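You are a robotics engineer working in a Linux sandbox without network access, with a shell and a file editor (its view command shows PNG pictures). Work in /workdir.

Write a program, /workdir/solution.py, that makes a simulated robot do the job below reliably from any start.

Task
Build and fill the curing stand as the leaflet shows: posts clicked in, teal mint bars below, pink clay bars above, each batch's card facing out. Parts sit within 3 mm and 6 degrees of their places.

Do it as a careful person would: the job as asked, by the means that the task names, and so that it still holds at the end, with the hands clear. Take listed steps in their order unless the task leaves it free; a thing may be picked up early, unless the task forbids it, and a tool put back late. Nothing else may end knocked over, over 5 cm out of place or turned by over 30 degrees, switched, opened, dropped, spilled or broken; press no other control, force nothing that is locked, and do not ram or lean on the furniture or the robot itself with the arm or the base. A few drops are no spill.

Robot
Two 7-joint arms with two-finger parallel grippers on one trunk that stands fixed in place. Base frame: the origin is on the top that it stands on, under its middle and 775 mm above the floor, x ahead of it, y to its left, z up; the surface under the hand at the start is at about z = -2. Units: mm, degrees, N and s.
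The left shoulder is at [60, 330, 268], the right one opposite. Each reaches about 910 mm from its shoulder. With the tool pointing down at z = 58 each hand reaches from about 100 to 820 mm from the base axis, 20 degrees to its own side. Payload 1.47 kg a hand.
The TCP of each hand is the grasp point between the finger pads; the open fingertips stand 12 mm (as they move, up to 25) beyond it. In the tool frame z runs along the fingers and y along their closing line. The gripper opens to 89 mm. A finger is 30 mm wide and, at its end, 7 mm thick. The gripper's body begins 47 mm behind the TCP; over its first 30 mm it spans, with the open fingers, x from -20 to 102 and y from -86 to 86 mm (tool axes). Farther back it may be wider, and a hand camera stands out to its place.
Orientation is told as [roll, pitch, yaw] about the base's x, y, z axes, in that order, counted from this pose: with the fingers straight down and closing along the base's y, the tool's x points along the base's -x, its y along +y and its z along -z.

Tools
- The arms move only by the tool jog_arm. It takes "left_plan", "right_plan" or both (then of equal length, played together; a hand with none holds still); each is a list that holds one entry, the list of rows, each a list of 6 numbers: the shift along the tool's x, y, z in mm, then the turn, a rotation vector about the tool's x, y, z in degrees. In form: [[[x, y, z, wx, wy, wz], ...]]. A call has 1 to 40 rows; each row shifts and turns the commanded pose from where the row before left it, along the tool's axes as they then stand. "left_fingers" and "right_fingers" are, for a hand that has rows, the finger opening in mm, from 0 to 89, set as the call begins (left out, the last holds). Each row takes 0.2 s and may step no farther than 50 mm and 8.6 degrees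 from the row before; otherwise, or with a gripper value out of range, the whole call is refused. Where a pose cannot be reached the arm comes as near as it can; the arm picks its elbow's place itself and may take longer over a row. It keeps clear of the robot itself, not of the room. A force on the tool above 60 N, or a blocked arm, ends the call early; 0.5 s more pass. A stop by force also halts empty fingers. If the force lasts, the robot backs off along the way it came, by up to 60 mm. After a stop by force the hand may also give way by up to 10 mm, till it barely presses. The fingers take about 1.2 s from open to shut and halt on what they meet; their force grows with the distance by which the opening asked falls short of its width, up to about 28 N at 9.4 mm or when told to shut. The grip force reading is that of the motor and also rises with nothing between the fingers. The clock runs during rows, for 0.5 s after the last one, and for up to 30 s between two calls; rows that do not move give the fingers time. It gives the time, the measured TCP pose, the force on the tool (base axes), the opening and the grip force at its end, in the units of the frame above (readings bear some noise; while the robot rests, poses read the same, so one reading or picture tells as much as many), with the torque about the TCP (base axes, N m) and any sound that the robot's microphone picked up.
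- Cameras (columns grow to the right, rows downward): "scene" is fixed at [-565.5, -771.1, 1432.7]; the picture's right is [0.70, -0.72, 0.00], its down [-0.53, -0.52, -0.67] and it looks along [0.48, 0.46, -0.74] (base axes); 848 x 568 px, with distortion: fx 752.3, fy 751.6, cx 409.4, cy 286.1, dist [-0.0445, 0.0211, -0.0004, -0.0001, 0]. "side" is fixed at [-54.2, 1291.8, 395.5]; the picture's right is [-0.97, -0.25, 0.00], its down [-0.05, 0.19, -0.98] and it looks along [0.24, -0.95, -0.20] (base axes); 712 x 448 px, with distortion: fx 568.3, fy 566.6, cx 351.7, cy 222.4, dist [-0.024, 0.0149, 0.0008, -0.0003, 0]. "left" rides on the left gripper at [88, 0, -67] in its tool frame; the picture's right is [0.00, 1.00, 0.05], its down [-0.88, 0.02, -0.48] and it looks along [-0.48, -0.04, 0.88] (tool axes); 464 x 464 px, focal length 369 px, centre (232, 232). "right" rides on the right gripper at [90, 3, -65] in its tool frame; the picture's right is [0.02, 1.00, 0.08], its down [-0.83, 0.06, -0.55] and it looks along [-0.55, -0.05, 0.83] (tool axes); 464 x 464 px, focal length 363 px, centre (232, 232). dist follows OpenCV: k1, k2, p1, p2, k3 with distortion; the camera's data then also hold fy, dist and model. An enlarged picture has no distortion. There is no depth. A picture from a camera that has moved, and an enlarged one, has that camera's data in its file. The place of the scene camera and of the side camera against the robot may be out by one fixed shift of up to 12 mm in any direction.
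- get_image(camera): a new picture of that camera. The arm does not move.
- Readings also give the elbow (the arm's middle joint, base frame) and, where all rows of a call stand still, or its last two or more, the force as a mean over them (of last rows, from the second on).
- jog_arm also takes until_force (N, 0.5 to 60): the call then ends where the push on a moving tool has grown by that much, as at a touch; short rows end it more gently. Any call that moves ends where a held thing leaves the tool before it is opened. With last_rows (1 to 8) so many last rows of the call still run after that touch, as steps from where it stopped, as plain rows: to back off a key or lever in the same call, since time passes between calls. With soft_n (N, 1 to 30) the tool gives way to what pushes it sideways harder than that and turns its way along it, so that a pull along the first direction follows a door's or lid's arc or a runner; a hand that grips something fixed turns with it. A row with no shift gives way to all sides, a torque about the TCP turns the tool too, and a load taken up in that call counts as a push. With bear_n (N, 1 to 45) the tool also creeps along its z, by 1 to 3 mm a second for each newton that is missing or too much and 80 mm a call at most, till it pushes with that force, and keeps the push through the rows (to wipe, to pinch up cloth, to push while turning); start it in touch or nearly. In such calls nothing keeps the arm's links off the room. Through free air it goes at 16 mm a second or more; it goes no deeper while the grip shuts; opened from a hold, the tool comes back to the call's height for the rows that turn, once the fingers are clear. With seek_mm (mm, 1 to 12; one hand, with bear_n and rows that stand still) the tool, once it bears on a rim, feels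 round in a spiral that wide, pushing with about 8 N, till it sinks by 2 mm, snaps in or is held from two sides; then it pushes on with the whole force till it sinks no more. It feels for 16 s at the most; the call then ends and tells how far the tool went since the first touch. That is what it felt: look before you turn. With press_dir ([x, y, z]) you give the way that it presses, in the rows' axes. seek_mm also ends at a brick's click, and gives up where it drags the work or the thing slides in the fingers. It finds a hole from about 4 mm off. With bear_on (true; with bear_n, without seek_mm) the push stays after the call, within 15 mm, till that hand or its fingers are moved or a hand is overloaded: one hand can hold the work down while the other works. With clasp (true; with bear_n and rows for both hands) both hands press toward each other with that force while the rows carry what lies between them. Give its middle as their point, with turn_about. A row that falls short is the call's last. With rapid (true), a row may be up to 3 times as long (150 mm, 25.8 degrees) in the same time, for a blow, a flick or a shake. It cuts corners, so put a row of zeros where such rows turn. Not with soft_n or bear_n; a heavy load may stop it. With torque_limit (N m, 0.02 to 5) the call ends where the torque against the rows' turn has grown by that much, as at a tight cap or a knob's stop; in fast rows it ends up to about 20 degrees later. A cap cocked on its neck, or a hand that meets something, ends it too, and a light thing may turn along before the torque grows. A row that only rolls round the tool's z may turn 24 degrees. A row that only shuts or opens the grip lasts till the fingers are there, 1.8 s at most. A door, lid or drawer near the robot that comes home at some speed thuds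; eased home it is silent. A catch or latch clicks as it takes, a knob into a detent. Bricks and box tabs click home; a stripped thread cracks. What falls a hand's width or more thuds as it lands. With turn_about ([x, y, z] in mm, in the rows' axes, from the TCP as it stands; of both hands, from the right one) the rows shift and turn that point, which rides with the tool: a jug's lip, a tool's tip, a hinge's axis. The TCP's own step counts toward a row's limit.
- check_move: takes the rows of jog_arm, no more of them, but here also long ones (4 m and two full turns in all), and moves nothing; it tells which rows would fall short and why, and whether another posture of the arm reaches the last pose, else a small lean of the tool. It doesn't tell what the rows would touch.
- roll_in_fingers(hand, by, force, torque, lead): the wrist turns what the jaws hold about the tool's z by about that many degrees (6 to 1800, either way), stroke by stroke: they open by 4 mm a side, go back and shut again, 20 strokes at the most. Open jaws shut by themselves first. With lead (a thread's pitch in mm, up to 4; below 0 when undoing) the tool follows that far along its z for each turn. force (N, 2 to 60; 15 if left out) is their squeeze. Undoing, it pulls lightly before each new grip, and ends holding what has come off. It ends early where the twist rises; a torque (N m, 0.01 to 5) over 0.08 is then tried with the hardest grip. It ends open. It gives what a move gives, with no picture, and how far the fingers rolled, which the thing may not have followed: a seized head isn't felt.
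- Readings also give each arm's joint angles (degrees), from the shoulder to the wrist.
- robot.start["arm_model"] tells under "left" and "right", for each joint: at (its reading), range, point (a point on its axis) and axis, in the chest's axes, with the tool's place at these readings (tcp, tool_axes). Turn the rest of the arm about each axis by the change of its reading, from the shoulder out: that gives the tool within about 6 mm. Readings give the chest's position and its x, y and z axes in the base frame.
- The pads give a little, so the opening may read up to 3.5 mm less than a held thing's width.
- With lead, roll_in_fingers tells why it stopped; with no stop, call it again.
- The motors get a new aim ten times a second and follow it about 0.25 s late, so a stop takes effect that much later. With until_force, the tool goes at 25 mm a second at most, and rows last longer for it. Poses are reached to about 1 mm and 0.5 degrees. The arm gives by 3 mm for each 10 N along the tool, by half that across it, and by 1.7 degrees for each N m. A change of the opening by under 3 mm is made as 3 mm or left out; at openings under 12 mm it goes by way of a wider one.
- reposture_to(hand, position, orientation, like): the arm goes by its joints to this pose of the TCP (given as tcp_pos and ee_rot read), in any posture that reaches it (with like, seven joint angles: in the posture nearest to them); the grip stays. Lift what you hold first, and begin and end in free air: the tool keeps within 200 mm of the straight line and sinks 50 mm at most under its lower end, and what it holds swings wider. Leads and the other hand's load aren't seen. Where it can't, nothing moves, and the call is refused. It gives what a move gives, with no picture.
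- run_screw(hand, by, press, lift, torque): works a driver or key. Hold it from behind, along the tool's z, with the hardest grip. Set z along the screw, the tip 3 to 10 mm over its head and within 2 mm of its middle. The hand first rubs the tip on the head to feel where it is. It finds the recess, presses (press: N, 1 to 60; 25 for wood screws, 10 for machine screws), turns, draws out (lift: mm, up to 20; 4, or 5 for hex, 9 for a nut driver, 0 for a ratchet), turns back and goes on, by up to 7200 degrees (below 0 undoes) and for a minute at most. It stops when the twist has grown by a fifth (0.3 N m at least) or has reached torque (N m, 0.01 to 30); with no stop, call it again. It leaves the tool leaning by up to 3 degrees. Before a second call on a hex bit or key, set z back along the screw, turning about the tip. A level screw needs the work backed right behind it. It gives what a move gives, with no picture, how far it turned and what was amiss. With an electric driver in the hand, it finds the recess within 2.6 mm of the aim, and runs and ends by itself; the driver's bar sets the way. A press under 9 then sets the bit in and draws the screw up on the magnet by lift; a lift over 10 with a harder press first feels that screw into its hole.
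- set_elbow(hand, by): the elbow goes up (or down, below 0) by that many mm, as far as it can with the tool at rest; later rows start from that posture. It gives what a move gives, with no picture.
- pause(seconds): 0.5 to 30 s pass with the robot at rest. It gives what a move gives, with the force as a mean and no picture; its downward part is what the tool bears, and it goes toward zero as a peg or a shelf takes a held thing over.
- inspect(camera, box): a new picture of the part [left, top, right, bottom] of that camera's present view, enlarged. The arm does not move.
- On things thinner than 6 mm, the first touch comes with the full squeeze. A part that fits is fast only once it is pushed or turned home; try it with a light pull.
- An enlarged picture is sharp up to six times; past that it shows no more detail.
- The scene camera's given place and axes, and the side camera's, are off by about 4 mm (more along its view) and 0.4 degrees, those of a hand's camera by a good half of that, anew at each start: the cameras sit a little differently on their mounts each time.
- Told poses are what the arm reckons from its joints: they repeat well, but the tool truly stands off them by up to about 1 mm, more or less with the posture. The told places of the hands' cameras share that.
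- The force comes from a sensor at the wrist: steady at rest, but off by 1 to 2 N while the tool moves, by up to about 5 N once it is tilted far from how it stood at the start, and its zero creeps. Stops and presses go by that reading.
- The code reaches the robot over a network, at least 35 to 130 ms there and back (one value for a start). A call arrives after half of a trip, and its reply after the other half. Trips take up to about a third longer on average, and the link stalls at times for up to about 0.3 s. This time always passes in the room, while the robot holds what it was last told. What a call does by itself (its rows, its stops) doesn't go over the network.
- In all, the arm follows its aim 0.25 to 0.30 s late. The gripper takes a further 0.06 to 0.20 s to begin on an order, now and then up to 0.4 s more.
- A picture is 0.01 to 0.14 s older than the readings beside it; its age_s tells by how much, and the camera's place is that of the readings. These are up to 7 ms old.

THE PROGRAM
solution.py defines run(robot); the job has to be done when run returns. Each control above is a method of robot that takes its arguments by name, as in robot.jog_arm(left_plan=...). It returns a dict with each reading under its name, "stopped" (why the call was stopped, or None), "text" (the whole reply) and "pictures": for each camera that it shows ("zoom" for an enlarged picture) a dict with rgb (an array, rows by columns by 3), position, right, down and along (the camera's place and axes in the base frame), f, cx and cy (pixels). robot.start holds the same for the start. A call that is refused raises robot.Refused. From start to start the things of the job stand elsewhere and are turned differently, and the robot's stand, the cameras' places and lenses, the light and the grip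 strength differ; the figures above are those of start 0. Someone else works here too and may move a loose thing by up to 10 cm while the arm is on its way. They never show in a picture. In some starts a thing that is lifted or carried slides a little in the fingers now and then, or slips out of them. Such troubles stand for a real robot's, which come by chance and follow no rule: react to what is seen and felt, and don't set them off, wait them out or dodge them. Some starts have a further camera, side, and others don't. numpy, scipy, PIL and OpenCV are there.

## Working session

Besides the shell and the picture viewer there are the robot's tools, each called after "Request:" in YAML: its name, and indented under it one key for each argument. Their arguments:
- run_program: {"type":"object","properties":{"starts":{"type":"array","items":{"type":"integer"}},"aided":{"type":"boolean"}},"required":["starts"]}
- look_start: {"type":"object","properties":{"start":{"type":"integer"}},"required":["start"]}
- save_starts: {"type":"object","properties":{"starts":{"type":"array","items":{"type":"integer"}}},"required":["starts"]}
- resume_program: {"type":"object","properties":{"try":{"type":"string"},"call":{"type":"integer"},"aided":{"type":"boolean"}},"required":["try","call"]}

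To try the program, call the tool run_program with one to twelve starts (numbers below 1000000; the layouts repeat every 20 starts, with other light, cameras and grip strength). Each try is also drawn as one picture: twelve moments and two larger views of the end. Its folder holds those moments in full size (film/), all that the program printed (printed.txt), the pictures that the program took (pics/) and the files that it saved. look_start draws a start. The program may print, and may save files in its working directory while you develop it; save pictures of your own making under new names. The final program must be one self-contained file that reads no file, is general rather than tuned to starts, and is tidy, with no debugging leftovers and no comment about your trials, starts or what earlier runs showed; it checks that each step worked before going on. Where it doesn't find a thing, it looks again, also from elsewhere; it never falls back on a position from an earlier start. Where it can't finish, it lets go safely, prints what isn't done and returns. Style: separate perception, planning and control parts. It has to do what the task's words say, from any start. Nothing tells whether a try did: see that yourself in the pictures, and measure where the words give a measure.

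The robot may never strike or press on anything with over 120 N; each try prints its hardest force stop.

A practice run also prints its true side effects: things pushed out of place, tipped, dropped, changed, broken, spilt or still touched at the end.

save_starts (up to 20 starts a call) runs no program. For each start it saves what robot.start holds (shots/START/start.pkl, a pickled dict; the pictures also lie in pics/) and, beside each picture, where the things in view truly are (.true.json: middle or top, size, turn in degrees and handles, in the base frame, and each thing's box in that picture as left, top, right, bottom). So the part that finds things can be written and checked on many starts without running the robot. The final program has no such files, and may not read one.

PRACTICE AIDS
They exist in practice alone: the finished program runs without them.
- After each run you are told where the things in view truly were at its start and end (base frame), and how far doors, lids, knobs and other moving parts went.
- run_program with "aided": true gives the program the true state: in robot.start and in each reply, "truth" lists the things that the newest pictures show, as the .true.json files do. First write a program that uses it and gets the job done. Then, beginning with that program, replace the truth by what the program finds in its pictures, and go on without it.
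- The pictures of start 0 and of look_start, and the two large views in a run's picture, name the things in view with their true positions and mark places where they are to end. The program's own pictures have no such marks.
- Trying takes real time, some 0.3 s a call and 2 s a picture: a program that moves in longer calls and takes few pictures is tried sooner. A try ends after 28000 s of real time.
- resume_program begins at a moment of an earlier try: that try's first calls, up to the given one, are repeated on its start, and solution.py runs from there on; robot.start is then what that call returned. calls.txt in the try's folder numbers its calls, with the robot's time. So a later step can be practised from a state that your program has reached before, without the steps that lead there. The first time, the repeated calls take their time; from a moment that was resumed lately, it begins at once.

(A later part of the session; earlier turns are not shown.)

```bash
cd /workdir && cat src/30_view.py src/31_colours.py src/32_fit.py
```

```text
# ======================================================================================
# Perception: pictures
# ======================================================================================

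def camera_pose(picture):
    left, _, right = np.linalg.svd(np.c_[picture["right"], picture["down"], picture["along"]])
    pose = shift(*picture["position"])
    pose[:3, :3] = left @ right
    return pose


@dataclass(eq=False)
class Mount:
    """Where a camera is told to sit on its hand, and the correction found for that."""
    told: np.ndarray = field(default_factory=lambda: np.eye(4))
    correction: np.ndarray = field(default_factory=lambda: np.eye(4))

    @property
    def pose(self):
        return self.told @ self.correction


class View:
    """A picture without distortion, with its camera and the parts of the robot that it shows."""

    def __init__(self, picture, robot_balls, mount=None, opening=None):
        self.focal = np.array([picture["f"], picture.get("fy", picture["f"])], float)
        self.centre = np.array([picture["cx"], picture["cy"]]) - 0.5
        self.rgb = np.ascontiguousarray(picture["rgb"], np.uint8)
        if np.any(picture.get("dist", 0)):
            self.rgb = cv2.undistort(self.rgb, self.lens, np.array(picture["dist"], float))
        self.size = np.array(self.rgb.shape[1::-1])
        self.told = camera_pose(picture)
        self.mount = mount or Mount()
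        self.opening = opening
        self.robot_balls = robot_balls

    @property
    def lens(self):
        return np.c_[np.diag([*self.focal, 0.0])[:, :2], [*self.centre, 1.0]]

    @property
    def on_hand(self):
        return self.opening is not None

    @property
    def pose(self):
        return self.told @ self.mount.correction

    @property
    def eye(self):
        return origin(self.pose)

    @property
    def tool(self):
        return self.told @ inverse(self.mount.told)

    @property
    def matrix(self):
        """From points in the base frame to pixels, both homogeneous."""
        return self.lens @ inverse(self.pose)[:3]

    def project(self, points):
        local = apply(inverse(self.pose), points)
        return local[..., :2] / np.maximum(local[..., 2:], 1e-3) * self.focal + self.centre

    def rays(self, pixels):
        flat = (np.asarray(pixels, float) - self.centre) / self.focal
        return unit(np.concatenate([flat, np.ones_like(flat[..., :1])], -1) @ self.pose[:3, :3].T)

    def on_level(self, pixels, height):
        rays = self.rays(pixels)
        return self.eye + rays * (height - self.eye[2]) / np.minimum(rays[..., 2:], -1e-3)

    def pixels_per_mm(self, point):
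        return self.focal[0] / max(apply(inverse(self.pose), point)[2], 1.0)

    def sample(self, image, pixels):
        """Values of an image at pixel positions of any shape; zero outside."""
        flat = np.clip(pixels, -9, 9999).astype(np.float32).reshape(-1, 2)
        padded = np.resize(flat, (-(-max(len(flat), 1) // 1024), 1024, 2))
        values = cv2.remap(image, padded, None, cv2.INTER_LINEAR)
        return values.reshape(-1, *image.shape[2:])[:len(flat)].reshape(pixels.shape[:-1] + image.shape[2:])

    def paint(self, canvas, points, value=1):
        """Fills the outline of the convex body that has these points."""
        local = apply(inverse(self.pose), points)
        front, behind = local[local[:, 2] >= 15], local[local[:, 2] < 15]
        if len(front) and len(behind):
            share = (front[:, None, 2:] - 15) / (front[:, None, 2:] - behind[:, 2:])
            front = np.r_[front, (front[:, None] + share * (behind - front[:, None])).reshape(-1, 3)]
        if len(front):
            pixels = front[:, :2] / front[:, 2:] * self.focal + self.centre
            cv2.fillConvexPoly(canvas, cv2.convexHull(np.round(pixels * 8).astype(np.int32)), value, shift=3)
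        return canvas

    def cover(self, boxes):
        """Which pixels the boxes cover."""
        canvas = np.zeros(self.rgb.shape[:2], np.uint8)
        for box in boxes:
            self.paint(canvas, box.corners())
        return canvas

    @cached_property
    def clear(self):
        """One where the picture does not show the robot."""
        own = finger_boxes(self.opening) + hand_boxes(self.opening)[-2:] if self.on_hand else []
        robot = self.cover([box.grown(1.0).moved(self.tool) for box in own])
        for ball in self.robot_balls:
            if np.linalg.norm(ball[:3] - self.eye) > 1.2 * ball[3]:
                self.paint(robot, ball[:3] + 1.15 * ball[3] * BALL_POINTS)
        robot[[0, -1]] = robot[:, [0, -1]] = 1
        return (1 - robot).astype(np.float32)

    def shows(self, points):
        return self.sample(self.clear, self.project(points)) > 0.99

    @cached_property
    def smooth(self):
        return cv2.GaussianBlur(self.rgb.astype(np.float32), (0, 0), 0.9)

    @cached_property
    def colours(self):
        return Colours(self.rgb, self.clear)


BALL_POINTS = unit([step for step in itertools.product((-1, 0, 1), repeat=3) if any(step)])


def hidden(eye, points, boxes):
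    """Which points lie behind or inside one of the boxes, seen from the eye."""
    poses, halves = stack_boxes(boxes)
    starts = np.einsum("ki,kij->jk", eye - poses[:, :3, 3], poses[:, :3, :3])[..., None]
    ways = poses[:, :3, :3].transpose(2, 0, 1) @ (points - eye).T + 1e-9
    low, high = (-halves.T[..., None] - starts) / ways, (halves.T[..., None] - starts) / ways
    enter, leave = np.minimum(low, high).max(0), np.maximum(low, high).min(0)
    return ((enter < leave) & (enter < 1) & (leave > 0)).any(0)


def ramp(values, zero, one):
    return np.clip((values - zero) / (one - zero), 0, 1).astype(np.float32)


class Colours:
    """How well each pixel fits each material, once the grey table has set the white balance."""

    def __init__(self, rgb, clear):
        logs = np.log(cv2.GaussianBlur(rgb.astype(np.float32), (0, 0), 0.8) + 6)
        tint, light = -np.diff(logs, axis=2), logs.mean(2)
        used = clear[::4, ::4] > 0
        tints, lights, cast = tint[::4, ::4][used], light[::4, ::4][used], np.zeros(2)
        for radius in (0.3, 0.15, 0.1):
            apart = np.linalg.norm(tints - cast, axis=1)
            grey = apart <= max(radius, np.percentile(apart, 2))
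            cast = np.median(tints[grey], 0)
        self.red, self.yellow = np.moveaxis(tint - cast, 2, 0)
        self.light = light - min(np.percentile(lights[grey], 30), np.log(105))
        self.chroma = np.hypot(self.red, self.yellow)

    @cached_property
    def table(self):
        return ramp(self.chroma, 0.17, 0.09) * ramp(self.light, 0.75, 0.5)

    @cached_property
    def white(self):
        return ramp(self.chroma, 0.27, 0.17) * ramp(self.light, 0.45, 0.7)

    @cached_property
    def mint(self):
        return np.maximum(ramp(self.red, -0.06, -0.22), 0.6 * self.white)

    @cached_property
    def clay(self):
        pink = ramp(self.red, 0.07, 0.18) * ramp(self.yellow - 0.45 * self.red, 0.14, 0.06)
        return np.maximum(pink * ramp(self.light + 2 * self.chroma, 0.3, 0.6), 0.6 * self.white)

    @cached_property
    def wood(self):
        return ramp(self.chroma, 0.14, 0.26) * ramp(self.yellow - 0.8 * self.red, 0.0, 0.1) * ramp(self.red, 0.0, 0.08)

    @cached_property
    def brown(self):
        warm = ramp(self.red, 0.08, 0.18) * ramp(self.yellow - 0.3 * self.red, -0.02, 0.06)
        return warm * ramp(self.light + 1.5 * self.yellow, 0.85, 0.55)

    @cached_property
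    def streak(self):
        """Thin pale lines, such as the edge of a card."""
        raised_light = cv2.morphologyEx(self.light.astype(np.float32), cv2.MORPH_TOPHAT, np.ones((9, 9)))
        return cv2.dilate(ramp(raised_light, 0.15, 0.4) * ramp(self.chroma, 0.4, 0.25), np.ones((2, 2)))

    def evidence(self, colour):
        """From 1 for that colour to -1 for bare table; other things, which may hide it, lie between."""
        fit = getattr(self, colour)
        return fit - (1 - fit) * (0.3 + 0.7 * self.table)


# ======================================================================================
# Perception: fitting shapes to the edges in pictures
# ======================================================================================

SCATTER = np.r_[np.zeros((1, 6)), np.random.default_rng(0).normal(size=(250, 6))]
LOOSE = np.array([8.0, 8.0, 8.0, 12.0, 12.0, 12.0])


class Matches:
    """The steps in a picture that lie near the edges of a thing, with their distances in mm."""

    def __init__(self, view, thing, reach, screens=()):
        edges = thing.shape.edges(apply(inverse(thing.pose), view.eye))
        points = apply(thing.pose, edges.points)
        tangents, outward = (vectors @ thing.pose[:3, :3].T for vectors in (edges.tangents, edges.outward))
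        normals = unit(np.cross(tangents, points - view.eye))
        normals[(normals * outward).sum(1) < 0] *= -1
        seen = view.shows(points) & view.shows(points + 1.5 * normals)
        seen[seen] = ~hidden(view.eye, points[seen], [box.grown(-0.9) for box in thing.screens] + list(screens))
        self.view, self.points, self.normals, self.outline = view, points[seen], normals[seen], outward[seen].any(1)
        self.importance = 0.25 + 0.75 * self.outline
        self.pixels = view.project(self.points)
        across = view.project(self.points + self.normals) - self.pixels
        self.pixel_size = 1 / np.maximum(np.linalg.norm(across, axis=1), 1e-3)
        self.offsets, self.strengths = self.steps(unit(across), reach, thing.colour)

    def steps(self, across, reach, colour):
        count = int(np.clip(reach / self.pixel_size.min(initial=9), 3, 45)) + 3
        ticks = np.arange(-count, count + 1)
        lines = self.pixels[:, None] + ticks[:, None] * across[:, None]
        values = self.view.sample(self.view.smooth, lines)
        slope = np.linalg.norm(values[:, 2:] - values[:, :-2], axis=2)[:, 1:-1]
        before, here, after = slope[:, :-2], slope[:, 1:-1], slope[:, 2:]
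        peaks = (here > before) & (here >= after)
        offsets = ticks[3:-3] + peaks * 0.5 * (before - after) / np.minimum(before - 2 * here + after, -1e-6)
        strengths = ramp(here, 5, 25)
        if self.outline.any():
            inside = self.view.sample(getattr(self.view.colours, colour), lines[self.outline])
            strengths[self.outline] *= 0.08 + 0.92 * ramp(inside[:, :-6] - inside[:, 6:], 0.05, 0.5)
        return offsets * self.pixel_size[:, None], strengths * peaks

    def targets(self, moved, blur):
        """For points that have moved by so much: the step that each is drawn to, and how surely."""
        blur = np.maximum(blur, 0.7 * self.pixel_size)[:, None]
        weights = self.strengths * np.exp(-0.5 * ((self.offsets - moved[:, None]) / blur) ** 2)
        total = weights.sum(1) + 1e-9
        targets = (weights * self.offsets).sum(1) / total
        doubt = (weights * ((self.offsets - targets[:, None]) / blur) ** 2).sum(1) / total
        return targets, total / (total + 0.25), doubt

    def agreement(self):
        """For each point, from 0 to 1, how well a step lies right on it."""
        return np.minimum(self.targets(np.zeros(len(self.points)), 0.6)[1] / 0.75, 1)

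    def merit(self, moved, blur):
        """For each column of moves, how many points come to lie near a step."""
        width = max(blur / np.median(self.pixel_size), 1.0)
        near = ndimage.gaussian_filter1d(self.strengths, width, axis=1, mode="constant") * 2.5 * width
        cells = np.rint(moved / self.pixel_size[:, None]).astype(int) + near.shape[1] // 2
        near = np.take_along_axis(np.pad(near, ((0, 0), (1, 1))), np.clip(cells + 1, 0, near.shape[1] + 1), 1)
        return self.importance @ (near / (near + 0.5))

    def levers(self, frame):
        """How far each point moves across its edge for each of the six nudges of a frame."""
        twists = np.radians(np.cross(self.points - origin(frame), self.normals))
        return np.c_[self.normals @ frame[:3, :3], twists @ frame[:3, :3]]


def solve_matches(matches, levers, spread, pull, reach, guess=0.0):
    """The change of the unknowns that lays the edges on the steps, with pull expected within spread.

    An outline may look a little wide or narrow in each picture, which is solved for as well.
    """
    count = len(spread)
    rows = [np.c_[lever, np.outer(match.outline * match.pixel_size, swell)]
            for match, lever, swell in zip(matches, levers, np.eye(len(matches)))]
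    stiffness = 1 / np.r_[spread, np.full(len(matches), 0.35)] ** 2
    pull, change = np.r_[pull, np.zeros(len(matches))], np.zeros(len(stiffness))
    change[:count] = guess
    for blur in np.geomspace(reach / 2, reach / 6, 5):
        normal, drive = np.diag(stiffness), stiffness * pull
        for match, row in zip(matches, rows):
            target, trust, doubt = match.targets(row @ change, blur)
            trust = trust / (1 + 12 * doubt)
            weight = trust * min(1, 40 / (trust.sum() + 1)) / (0.15 ** 2 + (0.4 * match.pixel_size) ** 2)
            normal, drive = normal + row.T @ (weight[:, None] * row), drive + row.T @ (weight * target)
        change = np.linalg.solve(normal, drive)
    return change[:count]


def fit(thing, views, spread, frame=None, reaches=(6.0, 3.0, 1.5), screens=()):
    """The thing moved onto its edges in the views. It may be off by about spread along and about the frame's axes."""
    frame = levelled(thing.pose) if frame is None else frame
    start, moved = inverse(frame) @ thing.pose, np.zeros(6)
    for reach in reaches:
        matches = [match for match in (Matches(view, thing, reach, screens) for view in views) if len(match.points)]
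        levers, guess = [match.levers(frame @ shift(*moved[:3])) for match in matches], np.zeros(6)
        if matches and reach == reaches[0]:
            extent = np.minimum(spread, 0.5 * reach / np.maximum(abs(np.concatenate(levers)).max(0), 1e-3))
            for share in (1.0, 0.4):
                trials = guess + share * SCATTER * extent
                merits = sum(match.merit(lever @ trials.T, share * reach / 5) for match, lever in zip(matches, levers))
                guess = trials[np.argmax(merits * (1 - 0.01 * ((trials / spread) ** 2).sum(1)))]
            reach = reach / 2
        moved += solve_matches(matches, levers, spread, -moved, reach, guess)
        thing = thing.at(frame @ nudge(moved) @ start)
    return thing


def support(thing, views, screens=()):
    """The share of the thing's edges in sight that the views confirm; outlines count most."""
    matches = [Matches(view, thing, 1.5, screens) for view in views]
    return sum(match.importance @ match.agreement() for match in matches) / (3 + sum(match.importance.sum() for match in matches))


def best_fit(thing, views, screens, spreads, frame=None):
    """The support and the fit nearest to the guess, unless one from a wider search does clearly better."""
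    rating, best = -1.0, thing
    for spread, reaches in itertools.product(spreads, ((6.0, 3.0, 1.5), (14.0, 7.0, 3.0, 1.5))):
        if rating < 0.85:
            other = fit(thing, views, spread, frame, reaches, screens)
            other_rating = support(other, views, screens)
            if other_rating > rating + 0.08:
                rating, best = other_rating, other
    return rating, best


def in_sight(thing, view, screens):
    """The share of the thing's edges that the view would show."""
    return len(Matches(view, thing, 1.5, screens).points) / len(thing.shape.edges(apply(inverse(thing.pose), view.eye)).points)


def presence(thing, views):
    """From 1, where the views show the thing's colour at its place, to -1 for bare table."""
    points = apply(thing.pose, thing.shape.probes[0])
    return np.mean([view.sample(view.colours.evidence(thing.colour) * view.clear, view.project(points)) for view in views])


def calibrate(base, views, fingertips, reaches):
    """Finds place and scale of the base and corrects the cameras' mounts.

    The views show the base. The fingertips are pairs of a view and the fingers in it.
    """
    mounts = list(dict.fromkeys(view.mount for view, _ in fingertips))
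    spread = np.r_[20, 20, 20, 0.03, 0.03, 5, 0.1, 0.1, np.tile([2.0, 2.0, 3.5, 0.25, 0.25, 0.25], len(mounts)),
                   np.full(3 * len(views), 0.5)]
    for reach in reaches:
        matches = [Matches(view, thing, reach) for view, thing in [(view, base) for view in views] + fingertips]
        levers = []
        for match, chosen in zip(matches, np.eye(len(matches), len(views))):
            stretch = apply(inverse(base.pose), match.points) * (match.normals @ base.pose[:3, :3]) / base.shape.scale
            of_base = np.c_[match.levers(base.pose), stretch[:, :2].sum(1), stretch[:, 2]] * chosen.sum()
            of_mounts = [-match.levers(match.view.pose) * (mount is match.view.mount) for mount in mounts]
            levers.append(np.hstack([of_base, *of_mounts, np.kron(chosen, match.normals)]))
        pull = np.concatenate([step_between(base.pose, levelled(base.pose)), 1 - base.shape.scale[1:],
                               *(step_between(mount.correction, np.eye(4)) for mount in mounts), np.zeros(3 * len(views))])
        change = solve_matches(matches, levers, spread, pull, reach)
        base = Thing(base.name, Base(base.shape.scale + change[[6, 6, 7]]), base.colour, base.pose @ nudge(change))
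        for index, mount in enumerate(mounts):
            mount.correction = mount.correction @ nudge(change[8 + 6 * index:])
    return base.at(levelled(base.pose))
```

```bash
cd /workdir && cat src/33_search.py; cat dev/tail_log.py; cat dev/sum.py
```

```text
# ======================================================================================
# Perception: searching for things
# ======================================================================================

class Volume:
    """A grid of points in a cuboid, each with the mean of what the views say about it."""
    SPACING = np.array([3.0, 3.0, 4.0])

    def __init__(self, views, opinion, area):
        self.frame = area.pose @ shift(*-area.size / 2) @ np.diag([*self.SPACING, 1])
        self.to_cells = np.linalg.inv(self.frame)
        counts = (area.size / self.SPACING).astype(int) + 1
        sums = np.zeros((*counts[::-1], 2), np.float32)
        for view in views:
            weight = view.clear * view.cover([area.grown(8)])
            picture = np.dstack([cv2.GaussianBlur(opinion(view.colours), (0, 0), 1.0) * weight, weight])
            matrix = view.matrix @ self.frame
            for level, layer in enumerate(sums if weight.any() else []):
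                plane = np.c_[matrix[:, :2], matrix[:, 2] * level + matrix[:, 3]]
                layer += cv2.warpPerspective(picture, plane, counts[:2], flags=cv2.INTER_LINEAR | cv2.WARP_INVERSE_MAP)
        self.seen = sums[..., 1].T
        self.values = sums[..., 0].T / np.maximum(self.seen, 1)

    def at(self, points):
        cells = np.rint(apply(self.to_cells, points)).astype(int)
        inside = ((cells >= 0) & (cells < self.values.shape)).all(-1)
        return inside * self.values[tuple(np.moveaxis(cells * inside[..., None], -1, 0))]

    @cached_property
    def filled(self):
        return apply(self.frame, np.argwhere(self.values > 0.3))

    def empty(self, boxes):
        """No guess will start from inside these cuboids."""
        for box in boxes:
            self.filled = self.filled[box.distance(self.filled) > 0]

    def guesses(self, shape, turns, floor=None):
        """Poses at which the shape fills the volume and stands out, best first. With a floor, it rests on that."""
        inside, outside = shape.probes
        found = []
        for turned in turns:
            within, around = apply(turned, inside), apply(turned, outside)
            spots = np.concatenate([self.filled - probe for probe in within[[0, -1]]])
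            if floor is None:
                spots = spots[::1 + len(spots) // 800]
            else:
                height = floor - shape.underside(turned)
                spots = spots[abs(spots[:, 2] - height) <= self.SPACING[2] / 2] * [1, 1, 0] + height * EZ
            for every in (len(within) // 4, 1):
                fill = self.at(spots[:, None] + within[every // 2::every]).mean(1)
                spots, fill = spots[fill > 0.35], fill[fill > 0.35]
            scores = fill - 0.6 * self.at(spots[:, None] + around).mean(1)
            while len(scores) and scores.max() > 0.55:
                best = spots[scores.argmax()]
                found.append((scores.max(), shift(*best) @ turned))
                apart = np.linalg.norm(spots - best, axis=1) > 18
                spots, scores = spots[apart], scores[apart]
        poses = []
        for _, pose in sorted(found, key=lambda entry: -entry[0]):
            if all(np.linalg.norm(origin(pose) - origin(other)) > 16 for other in poses):
                poses.append(pose)
        return poses

    def score(self, thing):
        within, around = (self.at(apply(thing.pose, probes)).mean() for probes in thing.shape.probes)
        return within - 0.6 * around


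def overlap(boxes, others):
    """How deep two sets of cuboids reach into each other; below zero they are apart."""
    return -Obstacles(others).gaps(np.eye(4), boxes)[0]


LIKELY, SURE = 0.8, 1.0
ANY_TURNS = np.array([turn(*vector) for vector in Rotation.random(1600, random_state=0).as_rotvec(degrees=True)])


def search(kind, views, area, floor, solids, most):
    """Up to so many things of a kind in the area, resting on the floor or, with no floor, lying anyhow."""
    volume = Volume(views, lambda colours: colours.evidence(kind.colour), area)
    volume.empty(solids)
    if floor is None:
        spreads, groups = (LOOSE,), np.array_split(ANY_TURNS, 8)
    else:
        spreads = kind.shape.RESTING, LOOSE
        groups = [[turn(z=yaw) @ stance for yaw in yaws] for stance, yaws in kind.shape.STANCES]
    rated = []
    for turns in groups:
        poses = [pose for pose in volume.guesses(kind.shape, turns, floor) if overlap(kind.at(pose).boxes, solids) < 9]
        for pose, turned in itertools.product(poses[:2 * most + 1], kind.shape.LOOKALIKES):
            near = [view for view in views if view.shows(apply(pose, kind.shape.probes[0])).mean() > 0.3]
            rating, thing = best_fit(kind.at(pose @ turned), near, solids, spreads)
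            rated.append((rating + 0.4 * volume.score(thing) - 0.3 / max(len(near), 1) ** 2, thing))
        if len(best_apart(rated, solids, SURE)) >= most:
            break
    return best_apart(rated, solids, LIKELY)[:most]


def best_apart(rated, solids, least):
    """The things that are rated well enough, best first, without those that reach into a better one."""
    found = []
    for rating, thing in sorted(rated, key=lambda entry: -entry[0]):
        if rating > least and overlap(thing.boxes, solids + [box for other in found for box in other.boxes]) < 4:
            found.append(thing)
    return found


def read_card(card, views, screens):
    """The batch that a card is printed for, and its pose with the print toward -y."""
    faces = []
    for pose in (card.pose, card.pose @ turn(z=180)):
        points = apply(pose, lattice(np.arange(-24, 25, 3), [-1], np.arange(18, 36, 3)) * card.shape.scale)
        total, redness = 1.0, 0.0
        for view in views:
            facing = max(unit(origin(pose) - view.eye) @ pose[:3, 1] - 0.15, 0)
            weights = facing * view.shows(points) * ~hidden(view.eye, points, screens)
            redness += weights @ view.sample(view.colours.red, view.project(points))
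            total += weights.sum()
        faces.append((redness / total, pose))
    redness, pose = max(faces, key=lambda face: abs(face[0]))
    return ("clay" if redness > 0 else "mint") if abs(redness) > 0.1 else None, pose


def find_base(views):
    """The rough place and scale of the base on the top that the robot stands on, or None."""
    volume = Volume(views, lambda colours: colours.evidence("wood"), Box.spanning(np.eye(4), (50, -750, 0), (900, 750, 9)))
    solid = ndimage.uniform_filter(volume.values[:, :, 1], 35)
    cells = np.argwhere(solid > max(solid.max() - 0.25, 0.3))[::2]
    spots = apply(volume.frame, np.c_[cells, np.full(len(cells), 2.2)])
    best, base = 0.8, None
    for size in np.arange(0.78, 1.2, 0.04) if len(spots) else []:
        shape = Base(np.array([size, size, 1]))
        for yaw in range(-180, 0, 3):
            within, around = (volume.at(spots[:, None] + apply(turn(z=yaw), probes)).mean(1) for probes in shape.probes)
            scores = within - 0.6 * around
            if scores.max() > best:
                best, base = scores.max(), Thing("base", shape, "wood", level_pose(spots[scores.argmax()], yaw))
    return base


def find_table(views, ground):
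    """The table top as a slab, square to the frame on it under the base."""
    half = np.array([900.0, 750.0, 0.0])
    bare = Volume(views, lambda colours: colours.table, Box(ground, 2 * half))
    light = Volume(views, lambda colours: colours.light.astype(np.float32), Box(ground, 2 * half))
    unseen = bare.seen[:, :, 0] < 0.9
    xs, ys = (np.arange(count) * 3.0 - start for count, start in zip(unseen.shape, half))

    def edge(places, share, least):
        beyond = places[(places > least) & (share.filled(0) < 0.4)]
        return beyond.min(initial=places.max())

    shares = np.ma.array(bare.values[:, :, 0], mask=unseen)
    across = shares[:, abs(ys + 50) < 280].mean(1)
    left, right = -edge(-xs, across, 450), edge(xs, across, 450)
    inner = (xs > left) & (xs < right)
    profile = np.ma.median(np.ma.array(light.values[:, :, 0], mask=unseen)[inner & (abs(xs) > 330)], axis=0).filled(9)
    rise = ndimage.gaussian_filter1d(np.minimum(profile, 0.6), 1.5, order=1)
    rise = rise * (ys > 250)
    back = ys[np.argmax(rise > 0.4 * rise.max())]
    return Box.spanning(ground, (left, -edge(-ys, shares[inner].mean(0), 350), -40), (right, back, 0))


def find_leaflet(views, ground):
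    """Cuboids around the leaflet, which leans back behind the base."""
    paper = Volume(views, lambda colours: colours.white, Box.spanning(ground, (-450, 20, 0), (450, 330, 240)))
    xs, lines = np.arange(-420.0, 421.0, 3.0), []
    for yaw, back in itertools.product(range(-12, 13), range(70, 260, 3)):
        frame = ground @ shift(y=back) @ turn(z=yaw)
        behind, before = (paper.at(apply(frame, lattice(xs, [y], [0]))) for y in (4, -4))
        lines.append(((behind - before).sum(), frame))
    foot = max(lines, key=lambda line: line[0])[1]
    sheets = []
    for lean in range(8, 39):
        white = paper.at(apply(foot @ turn(x=-lean), lattice(xs, [0], range(20, 220, 8)))).reshape(len(xs), -1).mean(1)
        sheets.append(((np.diff(white) ** 2).sum(), lean, white))
    _, lean, white = max(sheets, key=lambda sheet: sheet[0])
    labels, _ = ndimage.label(ndimage.binary_closing(white > 0.55, np.ones(31)))
    if not labels.any():
        return []
    left, right = xs[labels == np.bincount(labels[labels > 0]).argmax()][[0, -1]]
    return [Box.spanning(foot @ turn(x=-lean), (left - 5, -2, 0), (right + 5, 110, 0.78 * (right - left)))]


def find_clutter(views, area, known):
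    """Cuboids around whatever stands in the area besides the known things."""
    volume = Volume(views, lambda colours: cv2.morphologyEx(colours.table, cv2.MORPH_OPEN, np.ones((7, 7))), area)
    solid = (volume.seen > 1.9) & (volume.values * volume.seen < 0.6)
    columns = solid[:, :, 8:14].all(2)
    cells = np.argwhere(columns)
    for level in (5, 40):
        points = apply(volume.frame, np.c_[cells, np.full(len(cells), level)])
        columns[tuple(cells.T)] &= Obstacles(known).distances(points).min(1) > 14
    labels, count = ndimage.label(ndimage.binary_opening(columns, np.ones((6, 6))))
    boxes = []
    for label in range(1, count + 1):
        cells = np.argwhere(labels == label)
        levels = 8 + np.cumprod(solid[labels == label][:, 8:].mean(0) > 0.15).sum()
        low, high = np.r_[cells.min(0) - 3, 0] * volume.SPACING, np.r_[cells.max(0) + 3, levels + 2] * volume.SPACING
        boxes.append(Box.spanning(area.pose @ shift(*-area.size / 2), low, high))
    return boxes




import pickle, time, traceback, sys as _sys
np.set_printoptions(precision=1, suppress=True, linewidth=200)
_run = run
_S = {'n': 0, 'truth': [], 'calls': 0}
def _overlay(v, things, screens=()):
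    im = v.rgb.copy()
    for t in things:
        m = Matches(v, t, 1.5, screens)
        for q, a in zip(m.pixels, m.agreement()): cv2.circle(im, tuple((q*8).round().astype(int)), 8, (255,255,0) if a > .5 else (255,0,255), -1, cv2.LINE_AA, 3)
    return im
def _dump(v):
    return {k: x for k, x in v.__dict__.items() if k not in ('clear', 'smooth', 'colours', 'mount')} | {'mount': (v.mount.told, v.mount.correction)}
def _thing(t): return (t.name, type(t.shape).__name__, t.shape.scale, t.colour, t.pose)
def run(robot):
    g = globals(); t0 = time.time()
    for n in ('get_image', 'inspect', 'jog_arm', 'reposture_to', 'pause'):
        def w(f, n=n):
            def h(**k):
                _S['calls'] += 1
                try: r = f(**k)
                except robot.Refused as e:
                    print('   REFUSED', n, str(e)[:200]); raise
                if 'truth' in r and n in ('get_image', 'inspect'): _S['truth'] = r['truth']
                if 'time' in r: _S['t'] = r['time']
                hd = [l for l in r['text'].split('\n') if l.startswith('heard')]
                if hd or (r.get('stopped') and 'as much as was asked' not in r['stopped']): print('   !!', n, _S['calls'], '' if 'as much as' in str(r.get('stopped')) else r.get('stopped'), hd)
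                if 'seek_mm' in k: print('   seek', [l for l in r['text'].split('\n') if not l.startswith(('left', 'right', 'time', 'chest'))])
                return r
            return h
        setattr(robot, n, w(getattr(robot, n)))
    bf = g['best_fit']
    def best_fit(thing, views, screens, *a):
        r, f = bf(thing, views, screens, *a); who = _sys._getframe(1).f_code.co_name
        if who != 'search':
            who2 = _sys._getframe(2).f_code.co_name; e = ''
            tt = [x for x in _S['truth'] if thing.name.replace(' bar', ' soap') in x['name']]
            if tt and len(views) == 1 and thing.name != 'post':
                c = apply(f.pose, np.array({'upper shelf': [0,-8,10.5], 'post': [0,0,-40.5]}.get(f.name, [0,0,21*('card' in f.name)]))*f.shape.scale)
                x = min(tt, key=lambda x: np.linalg.norm(c-x['centre'])); e = 'err %s tilt %s' % (c-x['centre'], x['tilt'])
            _S['n'] += 1
            print('   fit%d' % _S['n'], who2, thing.name, len(views), '%.2f' % r, step_between(thing.pose, f.pose), e)
            if len(views) == 1:
                cv2.imwrite('f%03d.jpg' % _S['n'], _overlay(views[0], [f], screens)[:, :, ::-1])
                pickle.dump((_dump(views[0]), _thing(thing), [(b.pose, b.size) for b in screens], a), open('f%03d.pkl' % _S['n'], 'wb'))
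        return r, f
    g['best_fit'] = best_fit
    ft = g['fit']
    def fit(thing, views, spread, *a, **k):
        f = ft(thing, views, spread, *a, **k)
        if spread is ARM_ERROR: print('   rack', step_between(thing.pose, f.pose), '%.2f' % support(f, views, a[-1]))
        return f
    g['fit'] = fit
    def wrapm(cls, n, before=None, after=None):
        f = getattr(cls, n)
        def h(self, *a, **k):
            if before: before(self, *a, **k)
            r = f(self, *a, **k)
            if after: after(self, r, *a, **k)
            return r
        setattr(cls, n, h)
    wrapm(Transfer, 'take', lambda s, **k: print('TAKE', s.thing.name, s.arm.hand, s.thing.position.round(), 'w%.0f slant %.0f cost %.1f' % (s.width, slant(s.picking.reach.tool), s.picking.cost), 'call', _S['calls'], 't', _S['t'], 'real %.0f' % (time.time()-t0)))
    def sl(s, r, pose, *a, **k):
        if 'until_force' in k and r['stopped']: print('   touch', _sys._getframe(2).f_code.co_name, 'rest', (origin(s.pose)-origin(pose)), 'F', s.force, 'w', s.opening)
        elif not s.is_at(pose, 2.5): print('   OFF', _sys._getframe(2).f_code.co_name, step_between(pose, s.pose), s.joints, s.force)
    wrapm(Arm, 'slide', None, sl)
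    for k, f in list(SEATING.items()):
        def h(arm, thing, held, tool, depth, *a, f=f):
            r = f(arm, thing, held, tool, depth, *a); print('   seat', r, step_between(tool, arm.pose), 'F', arm.force); return r
        SEATING[k] = h
    def fm(s, r, views, around=None, tumbled=False):
        print('  searched', len(views), around, tumbled, 'missing', s.missing())
        if not tumbled and (s.missing() or _S.get('sv')):
            _S['n'] += 1; print('  saved s%03d' % _S['n'])
            pickle.dump(([_dump(v) for v in views], _thing(s.base), [_thing(t) for t in s.things], around, [[(b.pose, b.size) for b in x] for x in ([s.table, s.wall], s.fixtures, s.clutter)]), open('s%03d.pkl' % _S['n'], 'wb'))
        _S['sv'] = 1
    wrapm(Scene, 'find_missing', None, fm)
    wrapm(Lookout, 'get_to_know', None, lambda s, sc: print('SCENE', sc.scale.round(3).tolist(), sc.base.position, [step_between(np.eye(4), a.mount.correction) for a in s.rig.arms], len(sc.clutter), 'real %.0f' % (time.time()-t0)))
    try: _run(robot)
    except Exception: traceback.print_exc(file=_sys.stdout)
    print('END t', _S['t'], 'real %.0f' % (time.time()-t0), 'cpu %.0f' % time.process_time())
    print(' ' * 3000)
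import sys,re,glob
for d in sorted((x for a in sys.argv[1:] for x in glob.glob('/workdir/runs/%s*'%a)),key=lambda x:(x.split('_')[0],int(x.split('start')[1]))):
    print('==',d.split('/')[-1]); take=''; last=[]
    for l in open(d+'/printed.txt'):
        l=re.sub(r' +',' ',l.rstrip()).replace('-0.','0.') if False else re.sub(r' +',' ',l.rstrip())
        if not l.strip(): continue
        show=True
        if l.startswith('TAKE'): take=l; show=False
        elif l.startswith(' fit'):
            m=re.match(r' fit\d+ (\w+) ([a-z ]+) (\d+) (-?[\d.]+) \[(.*?)\](?: err \[(.*?)\] tilt (\d+))?',l); r=float(m[4]); st=[abs(float(x)) for x in m[5].split()]
            e=max([abs(float(x)) for x in m[6].split()]) if m[6] else 0
            show=r<.55 or max(st[:5])>5 or e>2.2 or (m[1]=='leave' and m[7] and int(m[7])>3)
        elif l.startswith(' rack'): show=max(abs(float(x)) for x in l[l.index('[')+1:l.index(']')].split())>1.4
        elif l.startswith(' touch'): show='take' in l
        elif l.startswith(' seat'): show='False' in l or abs(float(l[l.index('[')+1:].split()[2]))>3
        elif l.startswith(' !!'): show="['heard: snap']" not in l
        elif l.startswith(' searched'): show='missing {}' not in l
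        elif l.startswith((' saved','SCENE')): show=False
        if show:
            if take and not l.startswith(('END','The st')): print(take[:take.index(' t ')]); take=''
            print(l[:200])
```

```bash
cd /workdir && python3 dev/sum.py 014 | cut -c1-200 | sed -n '/== 014_start14/,$p' | awk '!/REFUSED/' | head -120
```

```text
== 014_start14
TAKE mint bar left [356. 398. 10.] w69 slant 20 cost 13.8 call 159
 fit19 leave mint bar 1 0.83 [-0.2 0.7 0.4 0.1 -0. 0. ] err [ 0.2 -0.4 -0.2] tilt 90
TAKE mint bar left [ 35. 201. 25.] w69 slant 30 cost 10.4 call 189
 seat False [-2.7 0. -4.6 0. -0.2 -0.1] F [ 0.1 0.1 -1.3]
 seat False [-2.9 -0.1 -4.6 -0.1 0.2 -0.1] F [ 0.4 0.5 -0.2]
 seat False [-3.7 0.3 -5.7 -0.1 0. -0.1] F [ 0.4 -0.5 -0.3]
 seat False [-4.1 0.5 -5.2 0.1 0.3 -0.1] F [-0.2 -0.3 0.1]
TAKE mint bar left [358. 398. 10.] w69 slant 30 cost 13.3 call 385
Not done: 1 x mint bar, 1 x mint card, 4 x post, 1 x upper shelf, 6 x clay bar, 1 x clay card.
END t 733.4 real 591 cpu 58
== 014_start16
TAKE mint bar right [ 586. -419. 25.] w72 slant 0 cost 0.7 call 104
 !! jog_arm 113 stopped in row 4 (right hand): the held thing left the tool; the commanded pose is now the measured one []
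Looking again: the mint bar slipped out of the fingers.
 searched 4 [435.9 -19.4 35.9] False missing {'mint bar': 1}
TAKE post right [ 757. -266. 108.] w17 slant 10 cost 2.8 call 218
 seek ['the right tool went since the first touch: [0.1, 0.2, -0.2]']
 seat False [ 0.6 0.8 -2.4 -0.3 0.2 -0.4] F [-1.9 -0.3 7.7]
 seek ['the right tool went since the first touch: [-0.3, 0.4, -0.2]']
 seat False [ 0.6 1.8 -1.5 -0.4 -0. 1.1] F [-0.6 -1.6 7.9]
 seek ['the right tool went since the first touch: [0.4, -0.7, -0.1]']
 seat False [ 0.8 -0.4 -1.1 0.6 -0.1 -0.5] F [-0.3 1.7 5.7]
 seek ['the right tool went since the first touch: [0.5, -1.0, -0.1]']
 seat False [ 1. -1. -0.7 0.5 -0.1 -0.2] F [-0.1 1.7 5.5]
 seek ['the right tool went since the first touch: [0.8, 0.4, -0.2]']
 seat False [ 0.6 -1.8 -0.8 0.2 -0.3 -0. ] F [-1.3 -0.1 6.9]
 seek ['the right tool went since the first touch: [0.6, -0.5, -0.1]']
 seat False [ 0.9 -1.3 -0.8 0.5 -0.3 -0.1] F [-0.5 2. 7.5]
 seek ['the right tool went since the first touch: [0.5, -0.9, 0.0]']
 seat False [ 0.8 -0. -1. 0.7 -0.1 -0.3] F [-0.3 1. 6.1]
 seek ['the right tool went since the first touch: [0.2, 0.1, 0.0]']
 seat False [-0. -1.1 -1.1 0.1 -0. 0.9] F [-0.1 -0.3 7.5]
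TAKE mint card right [195. 238. -0.] w2 slant 10 cost 9.7 call 303
Looking again: the right arm stopped on its way.
TAKE mint card right [195. 238. -0.] w2 slant 10 cost 9.7 call 310
Looking again: the right arm stopped on its way.
TAKE mint card right [195. 238. -0.] w2 slant 10 cost 9.9 call 316
Looking again: the right arm stopped on its way.
TAKE mint card right [195. 238. -0.] w2 slant 10 cost 11.3 call 322
Looking again: the right arm stopped on its way.
TAKE mint card right [195. 238. -0.] w2 slant 10 cost 9.9 call 327
Looking again: the right arm stopped on its way.
TAKE mint card right [195. 238. -0.] w2 slant 10 cost 9.8 call 331
Looking again: the right arm stopped on its way.
TAKE mint card right [195. 238. -0.] w2 slant 10 cost 11.2 call 335
Looking again: the right arm stopped on its way.
TAKE mint card right [195. 238. -0.] w2 slant 10 cost 14.7 call 339
Looking again: the right arm stopped on its way.
TAKE mint card right [195. 238. -0.] w2 slant 10 cost 11.6 call 343
Looking again: the right arm stopped on its way.
TAKE mint card right [195. 238. -0.] w2 slant 10 cost 11.3 call 347
Looking again: the right arm stopped on its way.
TAKE mint card right [195. 238. -0.] w2 slant 10 cost 10.1 call 351
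Looking again: the right arm stopped on its way.
TAKE mint card right [195. 238. -0.] w2 slant 10 cost 11.2 call 355
Looking again: the right arm stopped on its way.
Not done: 1 x mint card, 4 x post, 1 x upper shelf, 6 x clay bar, 1 x clay card.
END t 646.4 real 574 cpu 45
```

```bash
cd /workdir && ls runs/014_start0 | grep -v '^f[0-9]' | head; sed -n 1,12p runs/014_start0/calls.txt | cut -c1-300; grep -n -i "refus" runs/014_start0/calls.txt | head -5 | cut -c1-400; cat dev/lib.py; cat dev/t_plan.py
```

```text
calls.txt
film
film.png
pics
printed.txt
s014.pkl
s060.pkl
s086.pkl
s120.pkl
solution.py
1 0.1 s get_image
2 0.2 s get_image
3 1.9 s reposture_to
4 2.9 s jog_arm
5 2.9 s get_image
6 4.8 s reposture_to
7 5.8 s jog_arm
8 5.8 s get_image
9 7.6 s jog_arm
10 7.7 s inspect
11 7.8 s inspect
12 9.6 s jog_arm
import glob,pickle,sys,os,time
_skip=os.environ.get('SKIP','')
for _f in sorted(glob.glob('/workdir/src/*.py')):
    exec(compile(open(_f).read(),_f,'exec'))
np.set_printoptions(precision=2,suppress=True,linewidth=170)
def load_data(path):
    D=pickle.load(open(path,'rb')); mounts={}; V=[]
    for tag,hand,d in D['views']:
        v=View.__new__(View); v.__dict__.update(d); v.mount=mounts.setdefault(hand,Mount(d['mount'])) if hand else Mount(); v.tag=tag; v.hand=hand; V.append(v)
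    D['views']=V; D['mounts']=mounts; D['start']=int(path.split('start')[1].split('/')[0]); return D
def data_paths():
    d={}
    for p in sorted(glob.glob('/workdir/runs/*/data.pkl')): d[int(p.split('start')[1].split('/')[0])]=p
    return dict(sorted(d.items()))
def sheet(ims,cols,name='v/a.png',sc=1.0):
    h,w=ims[0].shape[:2]; ims=[cv2.resize(i if i.ndim==3 else np.dstack([i]*3),(int(w*sc),int(h*sc)),interpolation=cv2.INTER_AREA if sc<1 else cv2.INTER_CUBIC) for i in ims]
    while len(ims)%cols: ims.append(ims[0]*0)
    cv2.imwrite('/workdir/'+name,np.vstack([np.hstack(ims[i:i+cols]) for i in range(0,len(ims),cols)])[:,:,::-1])
def load_cal(s):
    D=load_data(data_paths()[s]); pose,scale,corr=pickle.load(open('/workdir/dev/cal.pkl','rb'))[s]
    for h in corr: D['mounts'][h].correction=corr[h]
    D['base']=Thing('base',Base(scale),'wood',pose); return D
def overlay(v,things,sc=1.0,boxes=()):
    im=cv2.resize(v.rgb,None,fx=sc,fy=sc,interpolation=cv2.INTER_CUBIC)
    for t in things:
        m=Matches(v,t,1.5)
        for q,a in zip((m.pixels+.5)*sc-.5,m.agreement()): cv2.circle(im,tuple((q*8).round().astype(int)),8,(255,255,0) if a>.5 else (255,0,255),-1,cv2.LINE_AA,3)
    for b in boxes:
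        c=(v.project(b.corners())+.5)*sc-.5
        if abs(c).max()>5000: continue
        for i in range(8):
            for k in (1,2,4):
                if not i&k: cv2.line(im,tuple((c[i]*8).astype(int)),tuple((c[i|k]*8).astype(int)),(0,160,255),1,cv2.LINE_AA,3)
    return im
exec(open('/workdir/dev/lib.py').read())
st=pickle.load(open('/workdir/shots/0/start.pkl','rb')); chains={h:Chain(st['arm_model'][h],np.array(st['chest position'])) for h in HANDS}
for s in (map(int,sys.argv[1:]) if sys.argv[1:] else data_paths()):
    pose,scale,_=pickle.load(open('/workdir/dev/cal.pkl','rb'))[s]; S=Scene(Thing('base',Base(scale),'wood',pose))
    S.table,S.wall,S.fixtures,S.clutter,S.things=pickle.load(open('/workdir/dev/scene%d.pkl'%s,'rb'))
    P=Planner(S,chains); hand='left'; msg=''; t=time.time(); sh=np.array([c.shoulder for c in chains.values()])
    for name in ("mint bar","mint card","post","upper shelf","clay bar","clay card"):
        seats=seats_for(name,S); loose=S.named(name); msg+=' |'; n=0
        while loose and n<12:
            n+=1; goals=seats; p=P.picking(loose,goals,hand)
            if not p and 'bar' in name: goals=P.free_seats(loose[0]); p=P.picking(loose[:1],goals,hand); msg+=' via'
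            if not p: msg+=' FAIL%s'%loose[0].position.round(); loose.pop(0).pose=seats.pop(0).pose; continue
            hand=p.hand; q=P.placing(hand,p.thing,inverse(p.reach.tool)@p.thing.pose,p.width,goals); p.thing.pose=q.goal
            msg+=' %s%d'%(hand[0],p.width)+(':%d>%d'%(round(slant(p.reach.tool)),round(slant(q.reach.tool))) if slant(p.reach.tool)>5 or slant(q.reach.tool)>5 else '')+('(%.0f)'%p.cost if p.cost>5 else '')
            if goals is seats: loose.remove(p.thing); seats.remove(q.seat)
    print(s,msg,'%.0fs'%(time.time()-t),flush=True)
```

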